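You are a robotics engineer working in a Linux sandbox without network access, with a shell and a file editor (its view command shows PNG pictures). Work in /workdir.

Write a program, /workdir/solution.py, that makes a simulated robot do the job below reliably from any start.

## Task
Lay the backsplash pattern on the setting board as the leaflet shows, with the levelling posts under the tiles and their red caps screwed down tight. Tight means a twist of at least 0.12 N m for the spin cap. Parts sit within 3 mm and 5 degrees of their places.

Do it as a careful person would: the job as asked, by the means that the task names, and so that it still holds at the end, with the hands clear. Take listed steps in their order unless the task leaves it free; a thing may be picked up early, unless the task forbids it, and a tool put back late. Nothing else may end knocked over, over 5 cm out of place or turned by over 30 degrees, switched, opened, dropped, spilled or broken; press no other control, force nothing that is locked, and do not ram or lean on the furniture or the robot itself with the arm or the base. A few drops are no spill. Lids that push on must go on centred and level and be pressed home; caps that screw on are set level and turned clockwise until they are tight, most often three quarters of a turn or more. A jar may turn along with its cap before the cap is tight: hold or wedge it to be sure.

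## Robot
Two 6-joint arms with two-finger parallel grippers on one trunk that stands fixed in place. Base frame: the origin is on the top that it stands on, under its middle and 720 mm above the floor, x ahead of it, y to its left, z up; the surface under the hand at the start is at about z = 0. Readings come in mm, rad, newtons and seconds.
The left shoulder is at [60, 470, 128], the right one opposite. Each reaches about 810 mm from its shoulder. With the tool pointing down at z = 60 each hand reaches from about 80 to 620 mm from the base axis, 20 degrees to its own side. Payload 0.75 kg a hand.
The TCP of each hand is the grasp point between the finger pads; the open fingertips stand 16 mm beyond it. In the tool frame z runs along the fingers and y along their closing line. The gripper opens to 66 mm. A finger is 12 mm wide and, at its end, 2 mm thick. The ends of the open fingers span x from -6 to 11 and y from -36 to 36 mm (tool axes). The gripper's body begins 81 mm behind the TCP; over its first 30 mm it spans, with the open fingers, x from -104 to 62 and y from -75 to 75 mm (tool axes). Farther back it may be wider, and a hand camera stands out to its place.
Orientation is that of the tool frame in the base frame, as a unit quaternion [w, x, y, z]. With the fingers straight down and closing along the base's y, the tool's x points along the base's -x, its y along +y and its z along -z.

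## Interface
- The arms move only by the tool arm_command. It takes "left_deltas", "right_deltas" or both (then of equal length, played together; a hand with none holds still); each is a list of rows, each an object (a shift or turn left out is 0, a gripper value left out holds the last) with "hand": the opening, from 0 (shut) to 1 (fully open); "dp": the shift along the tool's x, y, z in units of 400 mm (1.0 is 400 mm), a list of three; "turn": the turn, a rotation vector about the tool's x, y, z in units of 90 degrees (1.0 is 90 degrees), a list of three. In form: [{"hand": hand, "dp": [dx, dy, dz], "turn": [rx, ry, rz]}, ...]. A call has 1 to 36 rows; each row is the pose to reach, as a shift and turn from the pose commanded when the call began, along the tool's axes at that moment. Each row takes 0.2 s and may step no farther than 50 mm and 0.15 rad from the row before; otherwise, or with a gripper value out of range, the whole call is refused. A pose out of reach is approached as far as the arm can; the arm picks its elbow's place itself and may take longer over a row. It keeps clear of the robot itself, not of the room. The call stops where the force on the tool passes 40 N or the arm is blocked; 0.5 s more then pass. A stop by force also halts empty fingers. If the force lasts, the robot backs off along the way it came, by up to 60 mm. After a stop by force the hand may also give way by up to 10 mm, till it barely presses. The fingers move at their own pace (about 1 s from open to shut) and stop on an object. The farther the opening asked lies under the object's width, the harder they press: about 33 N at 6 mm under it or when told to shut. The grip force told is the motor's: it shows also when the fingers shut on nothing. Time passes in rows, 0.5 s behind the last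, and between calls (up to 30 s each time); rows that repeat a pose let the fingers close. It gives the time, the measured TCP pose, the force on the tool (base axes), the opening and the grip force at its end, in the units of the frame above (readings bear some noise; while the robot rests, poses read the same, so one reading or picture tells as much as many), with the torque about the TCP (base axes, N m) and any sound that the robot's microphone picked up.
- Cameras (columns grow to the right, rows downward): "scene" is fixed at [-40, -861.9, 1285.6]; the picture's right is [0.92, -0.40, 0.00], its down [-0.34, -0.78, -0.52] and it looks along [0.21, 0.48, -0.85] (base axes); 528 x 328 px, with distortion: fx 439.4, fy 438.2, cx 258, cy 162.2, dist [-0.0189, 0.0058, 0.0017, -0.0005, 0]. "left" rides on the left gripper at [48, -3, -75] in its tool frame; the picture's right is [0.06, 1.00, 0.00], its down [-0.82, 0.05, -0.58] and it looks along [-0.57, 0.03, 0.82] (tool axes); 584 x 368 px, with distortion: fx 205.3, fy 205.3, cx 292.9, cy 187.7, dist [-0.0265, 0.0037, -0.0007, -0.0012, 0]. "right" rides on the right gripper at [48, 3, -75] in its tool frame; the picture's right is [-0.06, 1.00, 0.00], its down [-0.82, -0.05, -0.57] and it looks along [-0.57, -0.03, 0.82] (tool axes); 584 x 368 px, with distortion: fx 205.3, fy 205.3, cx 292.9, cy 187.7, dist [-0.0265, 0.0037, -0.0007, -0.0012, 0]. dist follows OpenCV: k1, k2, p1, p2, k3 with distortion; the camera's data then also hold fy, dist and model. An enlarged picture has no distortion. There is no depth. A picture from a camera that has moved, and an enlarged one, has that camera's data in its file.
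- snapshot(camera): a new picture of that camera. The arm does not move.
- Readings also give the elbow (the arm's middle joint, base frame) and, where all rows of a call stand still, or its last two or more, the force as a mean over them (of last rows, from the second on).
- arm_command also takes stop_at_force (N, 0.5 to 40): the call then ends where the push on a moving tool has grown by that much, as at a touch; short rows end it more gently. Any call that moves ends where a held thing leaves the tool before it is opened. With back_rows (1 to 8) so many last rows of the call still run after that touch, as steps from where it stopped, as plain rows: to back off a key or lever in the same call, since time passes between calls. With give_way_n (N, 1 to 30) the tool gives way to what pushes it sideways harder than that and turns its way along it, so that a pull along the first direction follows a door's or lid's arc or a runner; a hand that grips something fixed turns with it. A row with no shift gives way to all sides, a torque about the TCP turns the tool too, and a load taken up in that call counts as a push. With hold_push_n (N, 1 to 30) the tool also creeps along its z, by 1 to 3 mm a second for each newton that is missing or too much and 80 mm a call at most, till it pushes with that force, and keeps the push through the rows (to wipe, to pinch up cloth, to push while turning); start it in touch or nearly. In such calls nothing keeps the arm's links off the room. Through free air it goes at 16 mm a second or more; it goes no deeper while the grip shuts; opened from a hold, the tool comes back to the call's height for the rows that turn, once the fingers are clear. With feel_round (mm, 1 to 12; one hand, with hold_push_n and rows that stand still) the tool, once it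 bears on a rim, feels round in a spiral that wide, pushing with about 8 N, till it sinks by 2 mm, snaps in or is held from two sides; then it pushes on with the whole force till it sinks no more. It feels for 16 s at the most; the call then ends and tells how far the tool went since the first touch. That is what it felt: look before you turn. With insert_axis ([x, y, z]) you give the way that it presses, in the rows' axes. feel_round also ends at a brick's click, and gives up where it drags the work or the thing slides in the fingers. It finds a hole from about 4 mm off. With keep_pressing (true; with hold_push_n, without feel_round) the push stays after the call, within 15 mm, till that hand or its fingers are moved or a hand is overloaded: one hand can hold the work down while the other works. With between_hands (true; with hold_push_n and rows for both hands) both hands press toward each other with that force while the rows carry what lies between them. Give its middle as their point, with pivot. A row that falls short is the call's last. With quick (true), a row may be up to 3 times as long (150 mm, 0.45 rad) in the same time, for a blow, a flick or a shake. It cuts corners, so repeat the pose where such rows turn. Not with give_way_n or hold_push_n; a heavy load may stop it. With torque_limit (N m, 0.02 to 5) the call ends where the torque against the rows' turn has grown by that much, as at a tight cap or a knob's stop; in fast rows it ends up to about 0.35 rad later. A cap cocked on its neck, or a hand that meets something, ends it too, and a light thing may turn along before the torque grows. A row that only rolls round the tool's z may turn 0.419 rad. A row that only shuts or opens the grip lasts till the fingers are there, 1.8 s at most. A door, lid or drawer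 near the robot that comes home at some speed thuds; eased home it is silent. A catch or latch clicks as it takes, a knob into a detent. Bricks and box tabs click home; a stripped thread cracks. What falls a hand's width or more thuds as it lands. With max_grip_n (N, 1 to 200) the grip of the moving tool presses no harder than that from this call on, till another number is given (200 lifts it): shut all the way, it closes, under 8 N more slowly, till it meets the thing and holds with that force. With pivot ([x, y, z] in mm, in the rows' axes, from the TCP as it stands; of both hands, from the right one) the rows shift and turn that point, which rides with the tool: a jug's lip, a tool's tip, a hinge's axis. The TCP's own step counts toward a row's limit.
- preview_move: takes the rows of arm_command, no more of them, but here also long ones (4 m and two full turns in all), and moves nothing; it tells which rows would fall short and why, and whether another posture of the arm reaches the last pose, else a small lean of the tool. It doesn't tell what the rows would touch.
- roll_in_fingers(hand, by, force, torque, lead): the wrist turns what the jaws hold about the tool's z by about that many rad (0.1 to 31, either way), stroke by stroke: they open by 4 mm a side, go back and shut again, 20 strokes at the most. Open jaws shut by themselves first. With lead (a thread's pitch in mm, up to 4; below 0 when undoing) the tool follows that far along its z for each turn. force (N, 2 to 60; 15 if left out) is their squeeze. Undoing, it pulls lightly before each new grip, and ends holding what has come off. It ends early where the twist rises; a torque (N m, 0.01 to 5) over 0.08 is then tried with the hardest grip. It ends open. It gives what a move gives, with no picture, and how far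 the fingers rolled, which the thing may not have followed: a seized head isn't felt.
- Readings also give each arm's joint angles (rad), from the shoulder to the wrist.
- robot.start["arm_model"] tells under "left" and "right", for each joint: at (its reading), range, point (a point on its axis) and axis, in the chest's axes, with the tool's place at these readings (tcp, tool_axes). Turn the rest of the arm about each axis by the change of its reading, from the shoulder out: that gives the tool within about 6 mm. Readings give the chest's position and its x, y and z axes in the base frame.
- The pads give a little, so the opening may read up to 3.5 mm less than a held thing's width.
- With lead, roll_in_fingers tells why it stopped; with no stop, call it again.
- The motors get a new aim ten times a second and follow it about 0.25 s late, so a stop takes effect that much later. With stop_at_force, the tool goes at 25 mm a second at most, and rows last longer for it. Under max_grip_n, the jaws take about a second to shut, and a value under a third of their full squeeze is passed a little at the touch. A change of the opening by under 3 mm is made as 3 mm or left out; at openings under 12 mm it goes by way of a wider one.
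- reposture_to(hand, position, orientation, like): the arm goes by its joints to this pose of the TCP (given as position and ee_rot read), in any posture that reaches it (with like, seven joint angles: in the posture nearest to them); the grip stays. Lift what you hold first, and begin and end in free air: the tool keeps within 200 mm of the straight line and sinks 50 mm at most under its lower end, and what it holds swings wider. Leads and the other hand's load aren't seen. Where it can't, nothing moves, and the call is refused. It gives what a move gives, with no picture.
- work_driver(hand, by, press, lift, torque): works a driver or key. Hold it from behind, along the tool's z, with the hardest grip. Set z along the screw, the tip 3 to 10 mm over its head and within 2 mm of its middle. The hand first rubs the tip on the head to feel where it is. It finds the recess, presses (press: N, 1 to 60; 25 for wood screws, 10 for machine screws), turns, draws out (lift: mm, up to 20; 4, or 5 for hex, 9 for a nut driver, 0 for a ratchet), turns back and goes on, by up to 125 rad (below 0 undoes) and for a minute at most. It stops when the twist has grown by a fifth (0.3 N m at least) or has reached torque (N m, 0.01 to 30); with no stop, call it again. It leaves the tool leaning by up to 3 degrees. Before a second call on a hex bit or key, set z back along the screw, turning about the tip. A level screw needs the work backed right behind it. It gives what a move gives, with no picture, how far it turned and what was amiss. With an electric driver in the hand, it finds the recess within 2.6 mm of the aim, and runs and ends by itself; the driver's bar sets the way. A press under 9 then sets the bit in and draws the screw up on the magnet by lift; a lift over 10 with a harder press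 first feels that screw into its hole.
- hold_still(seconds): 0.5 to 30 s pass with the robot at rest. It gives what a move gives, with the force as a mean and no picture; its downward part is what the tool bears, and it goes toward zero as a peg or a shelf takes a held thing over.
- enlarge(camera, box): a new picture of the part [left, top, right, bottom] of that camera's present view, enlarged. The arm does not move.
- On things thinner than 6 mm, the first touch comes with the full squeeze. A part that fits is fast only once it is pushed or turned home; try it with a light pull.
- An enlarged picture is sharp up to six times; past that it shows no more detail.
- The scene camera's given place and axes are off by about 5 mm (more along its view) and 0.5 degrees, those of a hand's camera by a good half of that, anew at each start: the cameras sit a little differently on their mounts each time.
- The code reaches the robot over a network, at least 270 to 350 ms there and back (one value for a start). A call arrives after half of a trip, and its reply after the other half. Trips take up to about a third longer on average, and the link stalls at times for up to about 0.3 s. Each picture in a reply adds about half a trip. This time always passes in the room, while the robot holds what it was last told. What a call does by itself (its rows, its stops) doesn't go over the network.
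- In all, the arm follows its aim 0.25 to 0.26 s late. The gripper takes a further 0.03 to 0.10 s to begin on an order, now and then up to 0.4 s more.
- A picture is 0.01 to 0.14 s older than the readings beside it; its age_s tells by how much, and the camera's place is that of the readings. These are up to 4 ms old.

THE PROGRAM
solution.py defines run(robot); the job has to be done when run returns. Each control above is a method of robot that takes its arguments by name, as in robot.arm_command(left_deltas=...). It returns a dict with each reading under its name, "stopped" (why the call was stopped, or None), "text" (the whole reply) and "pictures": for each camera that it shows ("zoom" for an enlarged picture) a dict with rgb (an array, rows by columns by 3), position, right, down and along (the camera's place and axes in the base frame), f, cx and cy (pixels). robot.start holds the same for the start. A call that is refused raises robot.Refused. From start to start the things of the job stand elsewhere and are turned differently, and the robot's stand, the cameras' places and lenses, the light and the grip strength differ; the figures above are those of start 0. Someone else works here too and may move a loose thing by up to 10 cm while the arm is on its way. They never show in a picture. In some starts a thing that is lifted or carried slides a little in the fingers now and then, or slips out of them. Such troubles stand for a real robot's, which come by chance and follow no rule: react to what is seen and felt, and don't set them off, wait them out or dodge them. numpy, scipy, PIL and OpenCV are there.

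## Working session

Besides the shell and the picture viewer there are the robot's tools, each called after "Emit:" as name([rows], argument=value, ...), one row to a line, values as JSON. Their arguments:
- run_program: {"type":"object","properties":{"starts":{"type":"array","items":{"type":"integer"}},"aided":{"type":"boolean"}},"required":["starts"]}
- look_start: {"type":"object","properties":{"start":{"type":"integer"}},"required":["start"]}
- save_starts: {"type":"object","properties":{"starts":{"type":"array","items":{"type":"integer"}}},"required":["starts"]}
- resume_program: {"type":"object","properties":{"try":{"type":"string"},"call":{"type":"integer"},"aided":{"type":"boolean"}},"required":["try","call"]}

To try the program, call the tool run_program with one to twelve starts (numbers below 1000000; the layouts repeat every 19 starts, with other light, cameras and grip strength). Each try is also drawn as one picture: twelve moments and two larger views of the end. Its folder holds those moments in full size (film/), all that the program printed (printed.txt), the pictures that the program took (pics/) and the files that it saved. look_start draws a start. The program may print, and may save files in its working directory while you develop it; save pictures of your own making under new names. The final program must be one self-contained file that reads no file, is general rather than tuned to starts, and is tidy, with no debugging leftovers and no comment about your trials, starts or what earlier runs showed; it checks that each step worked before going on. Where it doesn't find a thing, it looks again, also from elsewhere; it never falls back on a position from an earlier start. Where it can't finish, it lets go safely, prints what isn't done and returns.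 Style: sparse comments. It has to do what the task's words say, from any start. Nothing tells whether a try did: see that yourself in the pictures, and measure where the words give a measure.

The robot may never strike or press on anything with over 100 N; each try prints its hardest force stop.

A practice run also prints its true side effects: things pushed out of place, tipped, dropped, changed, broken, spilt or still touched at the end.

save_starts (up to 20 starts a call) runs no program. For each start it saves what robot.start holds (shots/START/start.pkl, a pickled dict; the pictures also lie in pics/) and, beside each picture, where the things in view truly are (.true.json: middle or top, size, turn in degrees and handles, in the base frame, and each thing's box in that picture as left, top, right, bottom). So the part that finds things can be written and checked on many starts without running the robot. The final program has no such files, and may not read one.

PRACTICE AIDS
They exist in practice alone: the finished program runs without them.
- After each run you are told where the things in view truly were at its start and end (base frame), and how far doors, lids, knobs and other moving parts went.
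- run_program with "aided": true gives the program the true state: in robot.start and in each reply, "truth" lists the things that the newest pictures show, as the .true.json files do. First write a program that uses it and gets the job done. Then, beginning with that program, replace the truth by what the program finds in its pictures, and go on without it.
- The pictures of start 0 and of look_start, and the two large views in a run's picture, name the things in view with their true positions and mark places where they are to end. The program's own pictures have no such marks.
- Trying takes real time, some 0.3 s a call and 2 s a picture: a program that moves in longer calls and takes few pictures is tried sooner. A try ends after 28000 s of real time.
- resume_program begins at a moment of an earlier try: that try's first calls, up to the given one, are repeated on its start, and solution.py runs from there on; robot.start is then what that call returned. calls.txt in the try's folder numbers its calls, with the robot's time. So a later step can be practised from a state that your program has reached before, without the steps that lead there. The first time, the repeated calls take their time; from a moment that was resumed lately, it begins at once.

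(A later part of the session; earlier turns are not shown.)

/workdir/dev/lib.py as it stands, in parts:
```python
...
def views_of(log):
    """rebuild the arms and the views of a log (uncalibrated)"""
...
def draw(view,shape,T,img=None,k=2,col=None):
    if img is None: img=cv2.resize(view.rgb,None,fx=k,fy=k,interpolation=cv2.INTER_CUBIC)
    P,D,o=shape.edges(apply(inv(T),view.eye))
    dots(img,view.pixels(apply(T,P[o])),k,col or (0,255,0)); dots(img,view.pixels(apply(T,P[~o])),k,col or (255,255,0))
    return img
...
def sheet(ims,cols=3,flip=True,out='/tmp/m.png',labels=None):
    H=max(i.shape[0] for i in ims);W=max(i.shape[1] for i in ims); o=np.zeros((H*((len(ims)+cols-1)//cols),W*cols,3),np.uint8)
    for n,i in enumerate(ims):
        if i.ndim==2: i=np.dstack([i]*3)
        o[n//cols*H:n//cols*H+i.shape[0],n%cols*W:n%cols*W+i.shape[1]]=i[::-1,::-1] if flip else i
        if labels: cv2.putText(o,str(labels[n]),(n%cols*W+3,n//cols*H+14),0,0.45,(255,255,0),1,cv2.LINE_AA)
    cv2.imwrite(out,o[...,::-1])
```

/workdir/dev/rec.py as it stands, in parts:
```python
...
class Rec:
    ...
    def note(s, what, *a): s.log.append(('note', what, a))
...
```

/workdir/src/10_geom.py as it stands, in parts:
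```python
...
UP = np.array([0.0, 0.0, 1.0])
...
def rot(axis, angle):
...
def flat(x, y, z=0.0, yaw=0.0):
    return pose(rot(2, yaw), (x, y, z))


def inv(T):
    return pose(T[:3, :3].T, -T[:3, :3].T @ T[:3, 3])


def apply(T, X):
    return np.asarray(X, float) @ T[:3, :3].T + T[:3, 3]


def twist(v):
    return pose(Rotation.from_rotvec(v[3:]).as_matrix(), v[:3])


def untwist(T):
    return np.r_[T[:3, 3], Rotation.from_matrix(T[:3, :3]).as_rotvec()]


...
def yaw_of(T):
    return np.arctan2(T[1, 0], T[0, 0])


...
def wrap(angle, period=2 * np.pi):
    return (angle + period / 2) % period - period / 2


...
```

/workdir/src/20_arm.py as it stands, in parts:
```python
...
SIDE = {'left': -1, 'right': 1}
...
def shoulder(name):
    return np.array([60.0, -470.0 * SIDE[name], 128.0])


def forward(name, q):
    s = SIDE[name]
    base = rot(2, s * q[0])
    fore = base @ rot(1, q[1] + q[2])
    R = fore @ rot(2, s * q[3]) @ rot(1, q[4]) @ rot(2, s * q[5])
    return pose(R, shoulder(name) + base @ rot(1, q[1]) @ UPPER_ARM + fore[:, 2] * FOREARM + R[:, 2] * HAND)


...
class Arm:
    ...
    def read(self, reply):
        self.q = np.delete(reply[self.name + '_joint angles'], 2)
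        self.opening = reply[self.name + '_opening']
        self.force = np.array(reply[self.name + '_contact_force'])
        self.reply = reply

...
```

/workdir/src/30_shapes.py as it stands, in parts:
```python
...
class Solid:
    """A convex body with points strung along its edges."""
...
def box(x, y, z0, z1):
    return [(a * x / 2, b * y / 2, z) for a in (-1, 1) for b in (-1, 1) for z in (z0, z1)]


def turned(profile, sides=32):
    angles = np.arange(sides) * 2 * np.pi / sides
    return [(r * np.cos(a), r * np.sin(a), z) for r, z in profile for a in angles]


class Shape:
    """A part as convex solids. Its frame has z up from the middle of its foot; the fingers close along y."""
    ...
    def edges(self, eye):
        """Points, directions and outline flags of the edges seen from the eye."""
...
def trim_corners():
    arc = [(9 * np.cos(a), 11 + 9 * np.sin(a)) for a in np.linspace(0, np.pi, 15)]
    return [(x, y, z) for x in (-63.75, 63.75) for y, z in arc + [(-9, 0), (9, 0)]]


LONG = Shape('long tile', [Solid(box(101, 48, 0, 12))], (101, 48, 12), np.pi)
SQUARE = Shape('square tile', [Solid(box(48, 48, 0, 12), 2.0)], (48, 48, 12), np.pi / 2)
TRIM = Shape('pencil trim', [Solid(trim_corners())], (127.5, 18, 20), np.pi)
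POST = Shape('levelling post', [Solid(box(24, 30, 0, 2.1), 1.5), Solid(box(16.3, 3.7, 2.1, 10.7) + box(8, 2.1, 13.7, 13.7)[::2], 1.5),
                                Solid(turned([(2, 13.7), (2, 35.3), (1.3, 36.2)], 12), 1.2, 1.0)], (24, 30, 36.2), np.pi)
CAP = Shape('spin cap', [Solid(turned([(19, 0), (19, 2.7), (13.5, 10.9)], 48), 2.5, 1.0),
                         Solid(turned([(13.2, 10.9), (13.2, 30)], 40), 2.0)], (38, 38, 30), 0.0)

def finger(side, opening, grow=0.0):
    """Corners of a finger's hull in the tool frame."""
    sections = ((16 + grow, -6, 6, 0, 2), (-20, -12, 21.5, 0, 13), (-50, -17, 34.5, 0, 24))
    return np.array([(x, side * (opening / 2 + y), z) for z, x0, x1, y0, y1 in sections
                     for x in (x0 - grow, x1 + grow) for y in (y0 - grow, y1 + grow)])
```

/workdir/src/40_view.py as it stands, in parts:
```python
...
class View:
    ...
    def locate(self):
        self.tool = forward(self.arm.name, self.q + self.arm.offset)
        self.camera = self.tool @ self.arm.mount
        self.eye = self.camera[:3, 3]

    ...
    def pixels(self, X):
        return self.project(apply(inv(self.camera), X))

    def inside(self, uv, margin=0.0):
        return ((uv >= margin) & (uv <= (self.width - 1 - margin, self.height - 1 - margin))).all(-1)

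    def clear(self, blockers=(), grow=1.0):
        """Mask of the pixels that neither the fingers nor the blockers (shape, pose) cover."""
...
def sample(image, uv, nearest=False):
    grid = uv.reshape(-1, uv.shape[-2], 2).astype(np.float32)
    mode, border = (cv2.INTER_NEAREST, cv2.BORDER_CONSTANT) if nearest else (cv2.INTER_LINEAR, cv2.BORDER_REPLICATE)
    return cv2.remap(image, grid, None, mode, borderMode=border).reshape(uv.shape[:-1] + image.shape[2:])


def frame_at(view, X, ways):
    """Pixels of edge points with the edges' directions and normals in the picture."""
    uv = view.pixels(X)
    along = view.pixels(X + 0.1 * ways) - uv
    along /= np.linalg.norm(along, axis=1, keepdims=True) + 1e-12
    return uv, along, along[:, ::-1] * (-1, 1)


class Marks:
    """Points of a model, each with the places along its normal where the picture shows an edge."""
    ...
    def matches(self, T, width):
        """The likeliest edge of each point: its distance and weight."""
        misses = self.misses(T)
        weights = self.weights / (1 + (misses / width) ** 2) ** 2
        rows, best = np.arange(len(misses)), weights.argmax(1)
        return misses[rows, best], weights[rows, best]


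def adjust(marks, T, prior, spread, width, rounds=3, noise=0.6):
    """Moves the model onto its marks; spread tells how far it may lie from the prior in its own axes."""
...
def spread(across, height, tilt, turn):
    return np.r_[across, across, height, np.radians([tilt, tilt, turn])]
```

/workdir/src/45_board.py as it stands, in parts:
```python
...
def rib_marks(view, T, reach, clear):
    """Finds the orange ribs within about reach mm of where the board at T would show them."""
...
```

```bash
cd /workdir && cat >> src/40_view.py <<'E'


def edge_marks(view, T, points, ways, middle, reach, clear, judge, choices=3):
    """Finds colour steps within reach mm of the model's edges; judge(inner, outer, index) rates each by its two sides."""
    X = apply(T, points)
    uv, along, normal = frame_at(view, X, ways @ T[:3, :3].T)
    normal = normal * np.sign(((uv - view.pixels(apply(T, middle))) * normal).sum(1) + 1e-9)[:, None]
    depth = apply(inv(view.camera), X)[:, 2]
    keep = np.nonzero((depth > 20) & view.inside(uv, 2) & (sample(clear, uv, True) > 0))[0]
    if len(keep) < 5:
        return None
    uv, along, normal, unit = uv[keep], along[keep], normal[keep], view.focal[0] / depth[keep]
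    step = max(0.5, np.median(unit) / 8)
    count = int(reach * np.median(unit) / step) + 8
    k = np.arange(-count, count + 1)
    line = uv[:, None] + normal[:, None] * (k * step)[:, None]
    profile = np.mean([sample(view.colour, line + along[:, None] * d * step) for d in (-4, -2, 0, 2, 4)], axis=0)
    slope = np.linalg.norm(ndimage.gaussian_filter1d(profile, 1.5, axis=1, order=1) * (1, 1.3, 1.3), axis=2)
    usable = ndimage.minimum_filter1d(sample(clear, line, True), 5, axis=1, mode='constant') > 0
    peak = (slope >= np.roll(slope, 1, 1)) & (slope > np.roll(slope, -1, 1)) & usable
    peak[:, :6] = peak[:, -6:] = False
    floor = 2.0 * np.median(slope) + 0.006
    rating = peak * slope ** 2 / (slope ** 2 + floor ** 2)
    smooth = ndimage.uniform_filter1d(profile, 3, axis=1)
    rating = rating * judge(np.roll(smooth, 5, 1), np.roll(smooth, -5, 1), keep)
    rows, best = np.arange(len(keep))[:, None], np.argsort(-rating, axis=1)[:, :choices]
    before, at, after = (slope[rows, np.clip(best + d, 0, 2 * count)] for d in (-1, 0, 1))
    fine = np.clip((after - before) / np.maximum(4 * at - 2 * before - 2 * after, 1e-9), -0.5, 0.5)
    places = (uv * normal).sum(1)[:, None] + (k[best] + fine) * step
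    return Marks(view, points[keep], normal, places, rating[rows, best], unit)


def search(marks, T, limits, width=0.6, samples=500, rounds=7):
    """Best small motion of the model onto its marks, by sampling ever more narrowly."""
    rng = np.random.default_rng(0)
    slopes = np.concatenate([m.slopes(T) for m in marks]).astype(np.float32)
    misses = np.concatenate([m.misses(T) for m in marks]).astype(np.float32)
    weights = np.concatenate([m.weights for m in marks]).astype(np.float32)
    some = slice(None, None, max(1, len(slopes) // 150))
    slopes, misses, weights = slopes[some], misses[some], weights[some]
    elite, size = np.zeros((1, 6)), np.array(limits)
    for _ in range(rounds):
        moves = np.r_[elite, elite[rng.integers(len(elite), size=samples)] + rng.normal(size=(samples, 6)) * size]
        blur = max(width, 0.3 * np.sqrt(np.mean(np.square(slopes @ np.diag(size)).sum(1))))
        gaps = (moves.astype(np.float32) @ slopes.T)[..., None] + misses
        scores = (weights / (1 + (gaps / blur) ** 2)).max(2).mean(1) - 0.004 * np.square(moves / limits).sum(1)
        elite, size = moves[np.argsort(-scores)[:12]], size * 0.55
    return T @ twist(elite[0])
E
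cat > /tmp/t4.py <<'E'
exec(open('/workdir/dev/lib.py').read())
R=pickle.load(open('/tmp/sights.pkl','rb'))
out={}
for s in R:
    arms,ev=views_of(pickle.load(open(f'/workdir/runs/007_start{s}/log.pkl','rb')))
    V={i:v for i,k,v in ev if k=='view'}; S=[]
    for j,P,sh in R[s]:
        v=V[j]; T=v.camera@P; m=rib_marks(v,T,2,v.clear()); J=m.slopes(T); miss,w=m.matches(T,.5)
        C=np.linalg.inv(J.T@(J*w[:,None]))*0.6**2
        S.append((v,P,C))
    A=list(arms.values()); B0=S[0][0].camera@S[0][1]; board=flat(B0[0,3],B0[1,3],21,yaw_of(B0))
    scale=np.array([1,1,1,.01,.01,.01]); slots={a.name:slice(4+12*i,16+12*i) for i,a in enumerate(A)}
    loose=np.tile([4,4,6,0.7,0.7,0.7,3,2,2,6,6,6],2)
    W=[np.linalg.inv(np.linalg.cholesky(C+np.diag([.15,.15,.15,6e-4,6e-4,6e-4])**2)) for v,P,C in S]
    def unpack(x):
        for a in A: a.mount=a.told_mount@twist(x[slots[a.name]][:6]*scale); a.offset=x[slots[a.name]][6:]*.01
        return board@flat(x[0],x[1],x[2],x[3]*.01)
    def raw(x):
        B=unpack(x); return [untwist(inv(P)@inv(forward(v.arm.name,v.q+v.arm.offset)@v.arm.mount)@B) for v,P,C in S]
    def err(x): return np.concatenate([w@e for w,e in zip(W,raw(x))]+[x[4:]/loose])
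    f=least_squares(err,np.zeros(28),loss='soft_l1',f_scale=1.5); E=np.array(raw(f.x)); B=unpack(f.x); sd=np.sqrt(np.diag(np.linalg.inv(f.jac.T@f.jac)))
    print(s,B[:3,3],'rms',E.std(0)*[1,1,1,57,57,57],'chi %.2f'%f.fun[:96].std(),'sd',sd[:3],sd[4:7],'mount',f.x[4:7],f.x[16:19])
    if s in(0,5): print(E*[1,1,1,57,57,57])
    out[s]=(B,{a.name:(a.offset,a.mount) for a in A})
pickle.dump(out,open('/tmp/calib.pkl','wb'))
E
python3 /tmp/t4.py
```

```text
0 [338.1  -98.09  24.05] rms [0.14 0.18 0.18 0.11 0.1  0.04] chi 1.01 sd [0.32 0.2  0.44] [0.36 0.23 0.26] mount [-2.23  0.04  6.54] [1.02 5.22 5.71]
[[ 0.27 -0.17  0.13 -0.07  0.12 -0.02]
 [-0.06  0.06 -0.07 -0.03  0.01 -0.06]
 [ 0.04  0.09 -0.01 -0.06  0.1  -0.01]
 [ 0.07  0.03 -0.02  0.16  0.33  0.01]
 [-0.02 -0.01  0.08  0.11  0.11  0.04]
 [ 0.05  0.26  0.1   0.26  0.06 -0.02]
 [ 0.09 -0.04  0.02  0.11  0.06 -0.01]
 [-0.39 -0.17 -0.2  -0.03  0.05 -0.  ]
 [-0.08  0.21  0.2   0.03  0.21 -0.  ]
 [ 0.08 -0.04  0.6   0.28  0.02  0.08]
 [ 0.04 -0.48  0.01 -0.07  0.04  0.  ]
 [ 0.02 -0.21  0.22  0.1   0.28  0.03]
 [ 0.07  0.1  -0.04 -0.03  0.19  0.03]
 [-0.09 -0.12 -0.21  0.03  0.09  0.02]
 [-0.07  0.02 -0.05 -0.04  0.01 -0.04]
 [ 0.14  0.16  0.06  0.01 -0.03  0.06]]
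1 [338.52  -4.24  22.53] rms [0.17 0.18 0.23 0.11 0.28 0.06] chi 1.53 sd [0.32 0.19 0.48] [0.36 0.28 0.29] mount [ 2.86 -1.83  5.22] [3.33 1.7  3.24]
2 [ 346.86 -100.18   21.51] rms [0.31 0.26 0.24 0.14 0.15 0.08] chi 1.40 sd [0.38 0.24 0.56] [0.38 0.29 0.29] mount [ 0.35  0.01 -0.09] [-0.74  0.48  8.43]
3 [343.29 -51.53  22.19] rms [0.14 0.22 0.18 0.1  0.13 0.06] chi 1.19 sd [0.32 0.2  0.49] [0.41 0.25 0.28] mount [-2.35 -1.17 -3.76] [2.14 2.66 1.02]
4 [348.18 -94.69  22.13] rms [0.36 0.18 0.31 0.16 0.19 0.07] chi 1.63 sd [0.37 0.25 0.49] [0.38 0.27 0.27] mount [0.49 0.22 2.67] [ 0.1  -1.99 -7.99]
5 [330.64 -99.7   20.82] rms [0.32 0.64 0.34 0.16 0.17 0.1 ] chi 2.43 sd [0.47 0.28 0.59] [0.38 0.31 0.35] mount [-2.21  1.77  3.68] [ 2.18 -1.74 -2.7 ]
[[ 0.03 -0.02  0.01 -0.07 -0.05 -0.09]
 [-0.48 -0.17 -0.35 -0.26 -0.3  -0.09]
 [ 0.18  0.11 -0.01  0.04 -0.19 -0.12]
 [ 0.06 -0.03 -0.07  0.1  -0.36 -0.05]
 [ 0.05 -0.11  0.08 -0.09 -0.09 -0.05]
 [ 0.57  0.28  0.2  -0.14 -0.64 -0.09]
 [-0.21  0.58 -0.15 -0.01 -0.28  0.04]
 [-0.72  0.87 -0.31  0.07 -0.41 -0.05]
 [-0.52 -0.29  0.02  0.02 -0.2   0.07]
 [ 0.02  0.64 -1.11  0.45 -0.45  0.1 ]
 [ 0.32 -0.31  0.18 -0.01 -0.31  0.2 ]
 [ 0.17  0.03 -0.02  0.11 -0.37  0.1 ]
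 [ 0.15  0.23  0.08  0.   -0.04  0.12]
 [-0.11 -0.59 -0.21  0.23 -0.49  0.12]
 [ 0.   -0.04 -0.3   0.08 -0.4   0.03]
 [-0.12 -2.07 -0.8   0.27 -0.51  0.09]]
7 [289.89 -54.58  22.33] rms [0.16 0.15 0.23 0.08 0.13 0.03] chi 1.00 sd [0.36 0.19 0.41] [0.37 0.25 0.26] mount [ 0.63  0.15 -0.16] [ 0.09  2.19 -3.94]
9 [341.8  100.99  21.87] rms [0.14 0.16 0.15 0.12 0.14 0.04] chi 0.98 sd [0.34 0.21 0.44] [0.37 0.26 0.29] mount [-2.65 -0.48  0.7 ] [-3.13  0.44  1.4 ]
11 [346.82  -4.55  22.83] rms [0.29 0.36 0.32 0.1  0.13 0.07] chi 1.35 sd [0.33 0.21 0.52] [0.4  0.31 0.3 ] mount [ 0.37 -0.13 -1.96] [0.09 2.57 7.65]
13 [337.97   3.85  22.98] rms [0.25 0.2  0.22 0.1  0.17 0.06] chi 1.31 sd [0.34 0.21 0.47] [0.37 0.24 0.28] mount [-2.87 -0.15  5.84] [ 1.   -1.23 -1.79]
14 [349.32  -1.2   22.8 ] rms [0.31 0.24 0.32 0.21 0.2  0.08] chi 1.81 sd [0.33 0.21 0.5 ] [0.44 0.3  0.31] mount [-0.82  0.25 -5.28] [ 0.85  0.32 -0.26]
18 [332.93   0.18  23.46] rms [0.16 0.33 0.25 0.1  0.16 0.04] chi 1.03 sd [0.32 0.19 0.44] [0.4  0.26 0.3 ] mount [-0.12  1.35 -5.22] [ 2.22  0.5  -2.24]
```

```bash
cd /workdir && cat > /tmp/t5.py <<'E'
exec(open('/workdir/dev/lib.py').read())
R=pickle.load(open('/tmp/sights.pkl','rb'))
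def grav(q):
    a1=q[1]+0.196; a2=q[1]+q[2]; Rf=rot(1,a2); ax5=Rf@rot(2,q[3])[:,1]; z=Rf@rot(2,q[3])@rot(1,q[4])[:,2]
    tq=np.cross(z*0.1,[0,0,-1.])
    return np.array([0,2.0*0.3*np.sin(a1)+1.4*0.3*np.sin(a2)+tq[1],1.4*0.3*np.sin(a2)+tq[1],tq@Rf[:,2],tq@ax5,0])
for s in R:
    log=pickle.load(open(f'/workdir/runs/007_start{s}/log.pkl','rb'))
    arms,ev=views_of(log)
    V={i:v for i,k,v in ev if k=='view'}; S=[]; prev={}
    for j,P,sh in R[s]:
        v=V[j]; T=v.camera@P; m=rib_marks(v,T,2,v.clear()); J=m.slopes(T); miss,w=m.matches(T,.5)
        C=np.linalg.inv(J.T@(J*w[:,None]))*0.6**2
        v.dir=np.sign(v.q-prev.get(v.arm.name,v.q)); prev[v.arm.name]=v.q
        S.append((v,P,C))
    A=list(arms.values()); B0=S[0][0].camera@S[0][1]; board=flat(B0[0,3],B0[1,3],21,yaw_of(B0))
    scale=np.array([1,1,1,.01,.01,.01]); slots={a.name:slice(4+12*i,16+12*i) for i,a in enumerate(A)}
    loose=np.tile([4,4,6,0.7,0.7,0.7,3,2,2,6,6,6],2)
    W=[np.linalg.inv(np.linalg.cholesky(C+np.diag([.15,.15,.15,6e-4,6e-4,6e-4])**2)) for v,P,C in S]
    o=[]
    for mode in ('none','tilt','grav','back'):
        def unpack(x):
            for a in A: a.mount=a.told_mount@twist(x[slots[a.name]][:6]*scale); a.offset=x[slots[a.name]][6:]*.01
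            return board@flat(x[0],x[1],x[2],x[3]*.01)@twist([0,0,0,x[28]*.01*(mode=='tilt'),x[29]*.01*(mode=='tilt'),0])
        def raw(x):
            B=unpack(x); return [untwist(inv(P)@inv(forward(v.arm.name,v.q+v.arm.offset+(grav(v.q)*x[28:]*.01 if mode=='grav' else v.dir*x[28:]*.001 if mode=='back' else 0))@v.arm.mount)@B) for v,P,C in S]
        def err(x): return np.concatenate([w@e for w,e in zip(W,raw(x))]+[x[4:28]/loose,x[28:]/5])
        f=least_squares(err,np.zeros(34),loss='soft_l1',f_scale=1.5); B=unpack(f.x)
        o.append('%s %.2f z%.1f %s'%(mode,f.fun[:96].std(),B[2,3],{'none':'','tilt':f.x[28:30],'grav':f.x[29:33],'back':f.x[28:]}[mode]))
    print(s,' | '.join(o))
E
python3 /tmp/t5.py
```

```text
0 none 1.01 z24.1  | tilt 0.89 z24.5 [-0.14 -0.27] | grav 0.97 z24.7 [-0.17  0.24 -2.17 -2.85] | back 1.00 z24.2 [ 0.    0.02 -0.12  0.08 -0.2  -0.09]
1 none 1.53 z22.5  | tilt 1.29 z23.0 [ 0.41 -0.23] | grav 1.47 z23.8 [ 0.2  -1.53 -2.79  0.11] | back 1.47 z23.0 [-0.16 -0.24 -0.46  0.2  -0.52  0.1 ]
2 none 1.40 z21.5  | tilt 1.23 z21.6 [-0.33 -0.11] | grav 1.32 z23.2 [ 0.4  -1.49 -2.27 -2.29] | back 1.21 z21.7 [-0.2   0.15 -0.65  0.09 -0.55  0.11]
3 none 1.19 z22.2  | tilt 1.01 z21.7 [-0.18  0.25] | grav 1.15 z22.8 [ 0.08 -2.06 -0.71  0.56] | back 1.13 z22.3 [-0.12 -0.28 -0.62 -0.12 -0.61 -0.05]
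4 none 1.63 z22.1  | tilt 1.59 z22.2 [ 0.23 -0.2 ] | grav 1.53 z25.0 [ 0.48 -2.72 -3.74 -5.81] | back 1.45 z21.9 [-0.2   0.44 -0.67 -0.23 -0.65  0.36]
5 none 2.43 z20.8  | tilt 1.42 z19.3 [-0.33  1.21] | grav 2.38 z20.1 [-0.53 -0.27 -1.15  3.06] | back 2.21 z20.6 [-0.31 -0.59  0.48  0.11 -0.41 -1.52]
7 none 1.00 z22.3  | tilt 0.96 z22.3 [-0.02  0.17] | grav 0.90 z23.6 [ 0.26 -1.06 -2.5  -0.22] | back 0.87 z22.9 [-0.16 -0.1  -0.55  0.13 -0.72 -0.01]
9 none 0.98 z21.9  | tilt 0.94 z22.2 [-0.03 -0.24] | grav 0.86 z23.7 [ 0.13 -1.78 -3.51 -3.18] | back 0.93 z21.7 [ 0.16  0.21 -0.06 -0.19  0.11  0.33]
11 none 1.35 z22.8  | tilt 1.27 z23.0 [-0.13 -0.31] | grav 1.32 z24.7 [ 0.22 -0.72 -2.28 -5.32] | back 1.24 z23.5 [ 0.26 -0.29 -1.05  0.3  -0.57  0.32]
13 none 1.31 z23.0  | tilt 1.13 z22.8 [-0.3   0.19] | grav 1.28 z22.9 [-0.33 -0.93 -0.79 -0.05] | back 1.15 z22.8 [-0.13  0.54  1.23  0.16  0.77 -0.75]
14 none 1.81 z22.8  | tilt 1.62 z23.4 [ 0.13 -0.55] | grav 1.66 z26.2 [ 0.45 -1.63 -5.6  -5.89] | back 1.61 z23.5 [-0.04 -0.74 -1.72  0.1  -0.87  0.43]
18 none 1.03 z23.5  | tilt 1.02 z23.4 [-0.03  0.1 ] | grav 1.03 z23.5 [-0.03 -1.43  0.05  1.25] | back 0.97 z23.1 [-0.09  0.28  0.72 -0.07  0.14 -0.51]
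```

```bash
cd /workdir && cat >> dev/lib.py <<'E'
def shape_of(name): return POST if 'post' in name else CAP if 'cap' in name else TRIM if 'trim' in name else SQUARE if 'square' in name else LONG
def true_pose(t): return flat(t['centre'][0],t['centre'][1],t['foot_top_z'][0],np.radians(t['yaw']))
def load(s,run='007'):
    arms,ev=views_of(pickle.load(open(f'/workdir/runs/{run}_start{s}/log.pkl','rb')))
    B,c=pickle.load(open('/tmp/calib.pkl','rb'))[s]
    for n,a in arms.items():
        a.offset,a.mount=c[n][:2]
        if len(c[n])>2: a.base=c[n][2]
    out={}
    for (i,k,r),(j,k2,v) in zip(ev,ev[1:]):
        if k2=='view' and k!='view': v.locate(); v.note=r; out.setdefault(k,[]).append(v)
    out['truth']=[r[0] for i,k,r in ev if k=='truth'][0]
    return arms,B,out
E
cat > /tmp/t6.py <<'E'
exec(open('/workdir/dev/lib.py').read())
ims=[]
for s,names in ((0,('post','white','cap')),(2,('post','green','trim')),(13,('post','orange','blue sq')),(14,('post','cap','white'))):
    arms,B,o=load(s)
    for n in names:
        v=[v for v in o['close'] if n in v.note[0]['name']][0]; t=v.note[0]
        ims.append(draw(v,shape_of(t['name']),true_pose(t),k=1))
sheet(ims,3)
E
python3 /tmp/t6.py
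```

```text
(no output)
```

View /tmp/m.png

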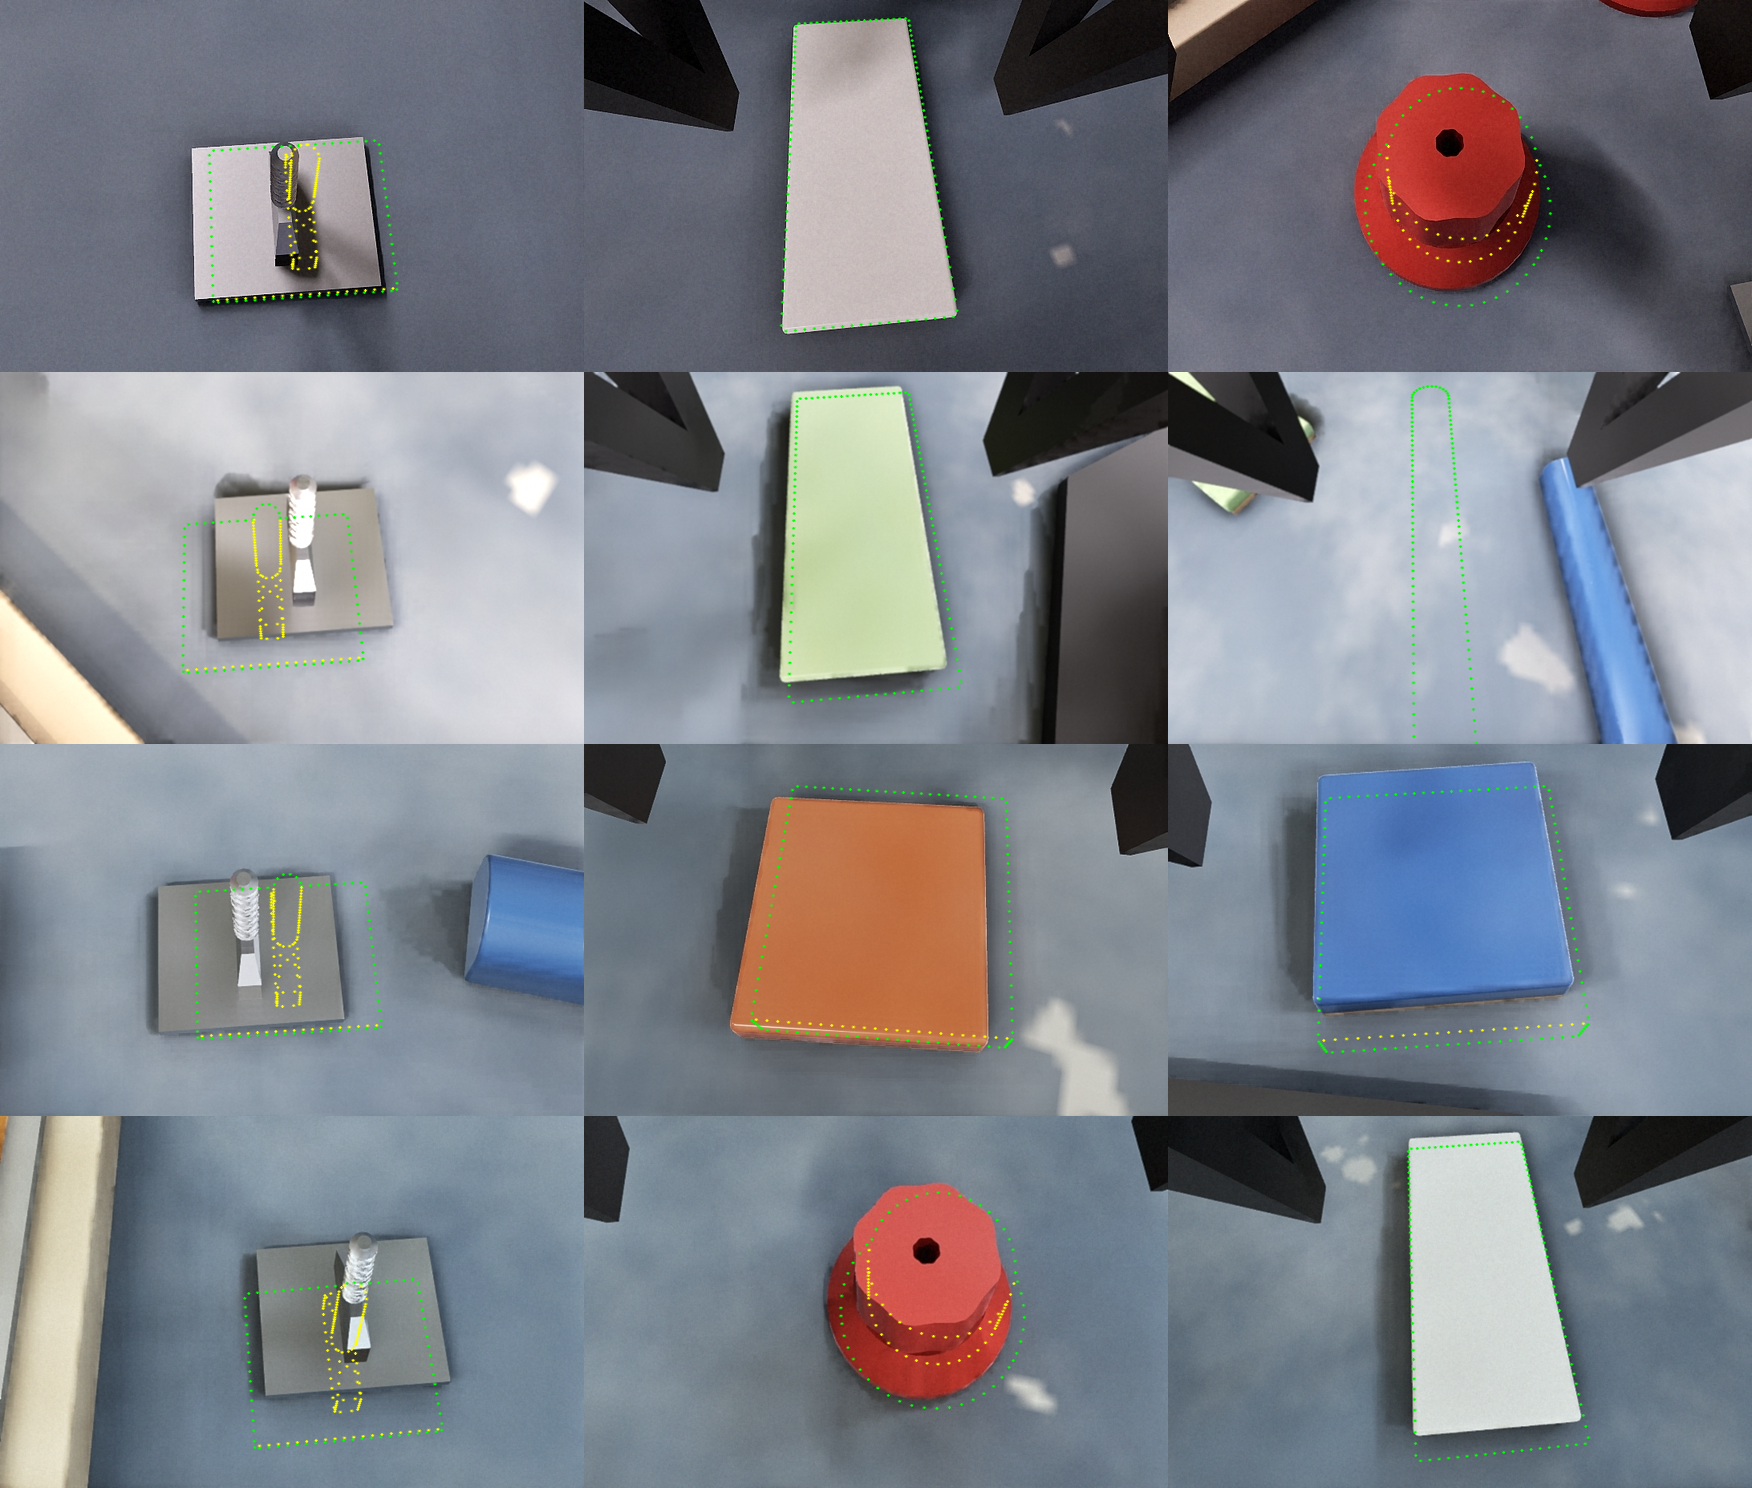

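```bash
cd /workdir && python3 - <<'E'
s=open('src/30_shapes.py').read()
i=s.index("LONG = Shape"); j=s.index("def finger")
s=s[:i]+'''def glaze(x, y):
    return Solid(box(x, y, 4, 11) + box(x - 2, y - 2, 12, 12)[::2], 2.0, 1.0)


LONG = Shape('long tile', [glaze(101, 48)], (101, 48, 12), np.pi)
SQUARE = Shape('square tile', [glaze(48, 48)], (48, 48, 12), np.pi / 2)
TRIM = Shape('pencil trim', [Solid(trim_corners(), 2.0)], (127.5, 18, 20), np.pi)
POST = Shape('levelling post', [Solid(box(24, 30, 0, 2.1), 1.2), Solid(box(16.3, 3.7, 2.1, 10.7) + box(8, 2.1, 13.7, 13.7)[::2], 2.5),
                                Solid(turned([(2, 13.7), (2, 35.3), (1.3, 36.2)], 12), 1.5, 1.0)], (24, 30, 36.2), np.pi)
CAP = Shape('spin cap', [Solid(turned([(19, 0), (19, 2.7), (13.5, 10.9)], 64), 2.5, 1.2),
                         Solid(turned([(13.2, 10.9), (13.2, 30)], 40), 2.0), Solid(turned([(2.45, 30), (2.45, 30.1)], 16))], (38, 38, 30), 0.0)


'''+s[j:]
open('src/30_shapes.py','w').write(s)
E
cat > src/55_parts.py <<'E'

# ---------------------------------------------------------------- parts

def face_colour(view, shape, T, clear):
    """Median colour of the part's middle as the view shows it, or None."""
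    grid = np.dstack(np.meshgrid(np.linspace(-0.3, 0.3, 9), np.linspace(-0.3, 0.3, 9), [0.07 if shape is POST else 0.95])).reshape(-1, 3)
    uv = view.pixels(apply(T, grid * shape.size))
    shown = sample(clear, uv, True) > 0
    return np.median(sample(view.colour, uv)[shown], axis=0) if shown.sum() >= 5 else None


def likeness(colours, own):
    gap = colours - own
    return np.exp(-0.5 * (np.square(gap[..., 1:]).sum(-1) / (0.1 + 0.3 * np.hypot(*own[1:])) ** 2 + (gap[..., 0] / 0.6) ** 2))


def part_marks(view, shape, T, reach, clear):
    own = face_colour(view, shape, T, clear)
    if own is None:
        return None
    points, ways, outline = shape.edges(apply(inv(T), view.eye))

    def judge(inner, outer, index):
        fits = 0.25 + 0.75 * np.clip(0.3 + 1.5 * (likeness(inner, own) - likeness(outer, own)), 0, 1)
        return np.where(outline[index, None], fits, 0.4)

    return edge_marks(view, T, points, ways, shape.size * UP / 2, reach, clear, judge)


def fit_part(views, shape, prior, limits, blockers=()):
    """Pose of a part near the prior and the share of its edges that the views confirm."""
    masks = [view.clear(blockers) for view in views]
    T, marks = prior, []
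    for reach in (2.5 * max(limits[:2]) + 0.7 * limits[5] * shape.size[0] + 1, 2.0, 1.2):
        marks = [m for m in (part_marks(v, shape, T, reach, c) for v, c in zip(views, masks)) if m is not None]
        if not marks:
            return prior, 0.0
        width = max(0.35, 0.8 / np.median(np.concatenate([m.unit for m in marks])))
        if reach > 2:
            T = search(marks, T, limits, 1.5 * width)
        T = adjust(marks, T, prior, limits, width * (2 if reach > 2 else 1), noise=2 * width)
    found = np.concatenate([m.matches(T, 2 * width)[1] for m in marks])
    return T, np.mean(found > 0.2)
E
cat > /tmp/t7.py <<'E'
exec(open('/workdir/dev/lib.py').read())
res=[];ims=[];lab=[]
for s in (0,1,2,3,4,5,7,9,11,13,14,18):
    arms,B,o=load(s); t0=time.time()
    for v in o['close']:
        t=v.note[0]; sh=shape_of(t['name']); P=true_pose(t)
        T,q=fit_part([v],sh,P,spread(4,3,0.3,2 if sh is not CAP else .1))
        T,q=fit_part([v],sh,T,spread(1,4,0.3,1 if sh is not CAP else .1))
        res.append(dict(s=s,arm=v.arm.name,t=t,T=T,q=q,index=v.index,col=face_colour(v,sh,T,v.clear()),tab=np.median(v.colour.reshape(-1,3),0),P=inv(v.camera)@T))
        if q<0.6: ims.append(draw(v,sh,T,k=1)); lab.append((s,round(q,2)))
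    print(s,round((time.time()-t0)/len(o['close']),2),end='; ')
pickle.dump(res,open('/tmp/fits.pkl','wb'))
for sh in (LONG,SQUARE,TRIM,POST,CAP):
    r=[x for x in res if shape_of(x['t']['name']) is sh]; print(sh.name,len(r),'q',np.percentile([x['q'] for x in r],[0,5,25,50,100]),'z',np.percentile([x['T'][2,3] for x in r],[5,25,50,75,95]))
if ims: sheet([cv2.resize(i,None,fx=.7,fy=.7) for i in ims[:16]],4,labels=lab)
E
python3 /tmp/t7.py
```

```text
0 0.1; 1 0.1; 2 0.1; 3 0.11; 4 0.1; 5 0.08; 7 0.1; 9 0.1; 11 0.1; 13 0.1; 14 0.1; 18 0.1; long tile 71 q [0.03 0.92 0.97 0.98 1.  ] z [-0.85  0.32  0.71  1.34  1.72]
square tile 34 q [0.15 0.87 0.91 0.94 0.99] z [-1.84 -0.79 -0.06  0.26  1.51]
pencil trim 20 q [0.   0.39 0.82 0.88 1.  ] z [-0.97  0.59  2.47  3.6   4.92]
levelling post 30 q [0.27 0.79 0.89 0.94 0.99] z [-1.64  0.16  1.05  1.85  2.74]
spin cap 24 q [0.   0.22 0.86 0.89 0.96] z [-3.1  -1.07 -0.2   0.6   1.73]
```

View /tmp/m.png

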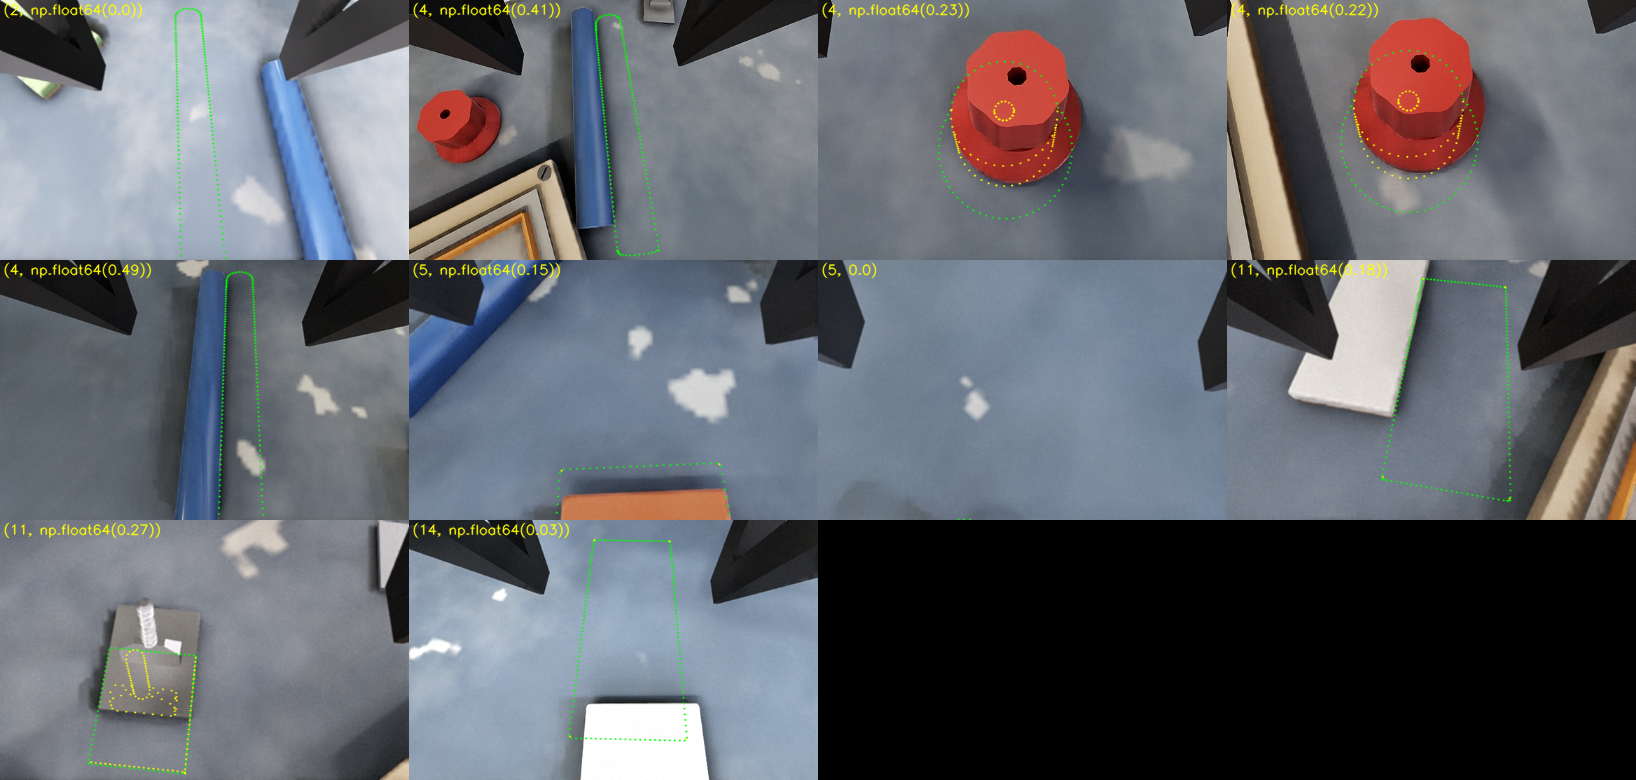

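```bash
cd /workdir && cat > /tmp/t8.py <<'E'
exec(open('/workdir/dev/lib.py').read())
res=pickle.load(open('/tmp/fits.pkl','rb'))
for s in (0,1,2,3,4,5,7,9,11,13,14,18):
  o=[]
  for n in SIDE:
    r=[x for x in res if x['s']==s and x['arm']==n and x['q']>0.7]
    A=np.array([x['T'][:3,3] for x in r])-shoulder(n)*[1,1,0]; Bt=np.array([true_pose(x['t'])[:3,3] for x in r])-shoulder(n)*[1,1,0]
    f=least_squares(lambda x:(apply(flat(x[0],x[1],0,x[2]*.01),Bt)-A)[:,:2].ravel(),np.zeros(3))
    dy=np.median([np.degrees(wrap(yaw_of(x['T'])-yaw_of(true_pose(x['t'])),np.pi/2)) for x in r if 'cap' not in x['t']['name']])
    o.append('%s n%d shift %s rot %.2f (yaw %.1f) rms %.2f z %s'%(n[0],len(r),f.x[:2].round(1),np.degrees(f.x[2]*.01),dy,f.fun.std(),np.array([x['T'][2,3] for x in r if 'tile' in x['t']['name']]).round(1)))
  print(s,' | '.join(o))
E
python3 /tmp/t8.py
```

```text
0 l n6 shift [-0.9  2.2] rot -0.13 (yaw 0.7) rms 0.60 z [0.6 1.3 0.9 1.1 1.7] | r n9 shift [ 1.8 -0.8] rot 0.59 (yaw 0.2) rms 0.37 z [1.4 1.2 1.  1.6]
1 l n6 shift [ 2.7 -2.5] rot -0.39 (yaw -0.4) rms 0.44 z [ 1.4 -0.4  1.6  2.7] | r n8 shift [-8.2 -0.1] rot -0.87 (yaw -0.5) rms 0.61 z [1.3 1.5 1.  0.3]
2 l n7 shift [ 4.1 -3. ] rot 0.44 (yaw 0.1) rms 0.46 z [ 2.  -0.4  0.5  0.7 -1.3] | r n7 shift [4.5 1.7] rot -0.39 (yaw -0.2) rms 0.22 z [ 0.6 -0.9 -0.1  0.9]
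3 l n8 shift [ 3.3 -1.3] rot -0.10 (yaw -0.1) rms 0.94 z [ 0.4 -0.9  1.6  0.7 -0.4] | r n7 shift [ 2.7 -1.2] rot -0.03 (yaw 0.1) rms 0.36 z [ 0.6 -1.9  0.5 -0.4]
4 l n5 shift [-8.1 -3.5] rot 1.79 (yaw 1.2) rms 0.46 z [0.1 0.2 0.7 0.2] | r n6 shift [10.5  3.5] rot 0.47 (yaw 0.8) rms 2.06 z [-0.7 -0.8  0.4  1.2]
5 l n6 shift [-3.6  3. ] rot -0.58 (yaw -0.2) rms 0.57 z [-0.8 -1.8 -0.8  0.4] | r n7 shift [-7.9 -1.1] rot 0.34 (yaw -0.4) rms 0.55 z [-0.1 -4.1 -1.1 -1. ]
7 l n8 shift [ 6.8 -1.9] rot -0.67 (yaw -0.7) rms 0.36 z [0.3 0.1 0.1 0.5 0.4] | r n9 shift [-7.3 -0.2] rot -1.04 (yaw -0.8) rms 0.43 z [0.  0.1 0.3 0.6]
9 l n7 shift [-1.7 -2.5] rot 0.71 (yaw 0.4) rms 0.63 z [ 1.3 -0.2 -0.1  0.3 -0.1] | r n8 shift [1.5 1.4] rot -0.12 (yaw 0.4) rms 0.71 z [ 1.  -0.   0.5 -0.5]
11 l n5 shift [10.   0.3] rot -0.67 (yaw -0.5) rms 2.84 z [1.2 1.9 1.2] | r n8 shift [-0.8  0. ] rot -0.90 (yaw -0.7) rms 0.50 z [ 0.7  0.3 -0.1  1.4  1.5]
13 l n8 shift [-3.5  2.4] rot 0.19 (yaw 0.6) rms 0.19 z [ 0.8 -0.8 -0.9  0.5 -0.2] | r n7 shift [ 5.4 -0.6] rot 0.99 (yaw 0.5) rms 0.50 z [ 0.9 -0.4  1.4  0.6]
14 l n5 shift [ 5.4 -4. ] rot 0.64 (yaw -0.2) rms 1.87 z [ 0.5  1.8  2.9 -1.2] | r n8 shift [3.8 2.5] rot -0.69 (yaw -0.5) rms 0.70 z [0.8 0.2 1.2 1.6]
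18 l n7 shift [-1.7  3.2] rot -0.66 (yaw -0.6) rms 0.36 z [ 1.3  0.2  1.1  0.8 -0.4] | r n7 shift [-8.7  1.1] rot -0.16 (yaw -0.8) rms 0.37 z [1.3 1.5 1.4]
```

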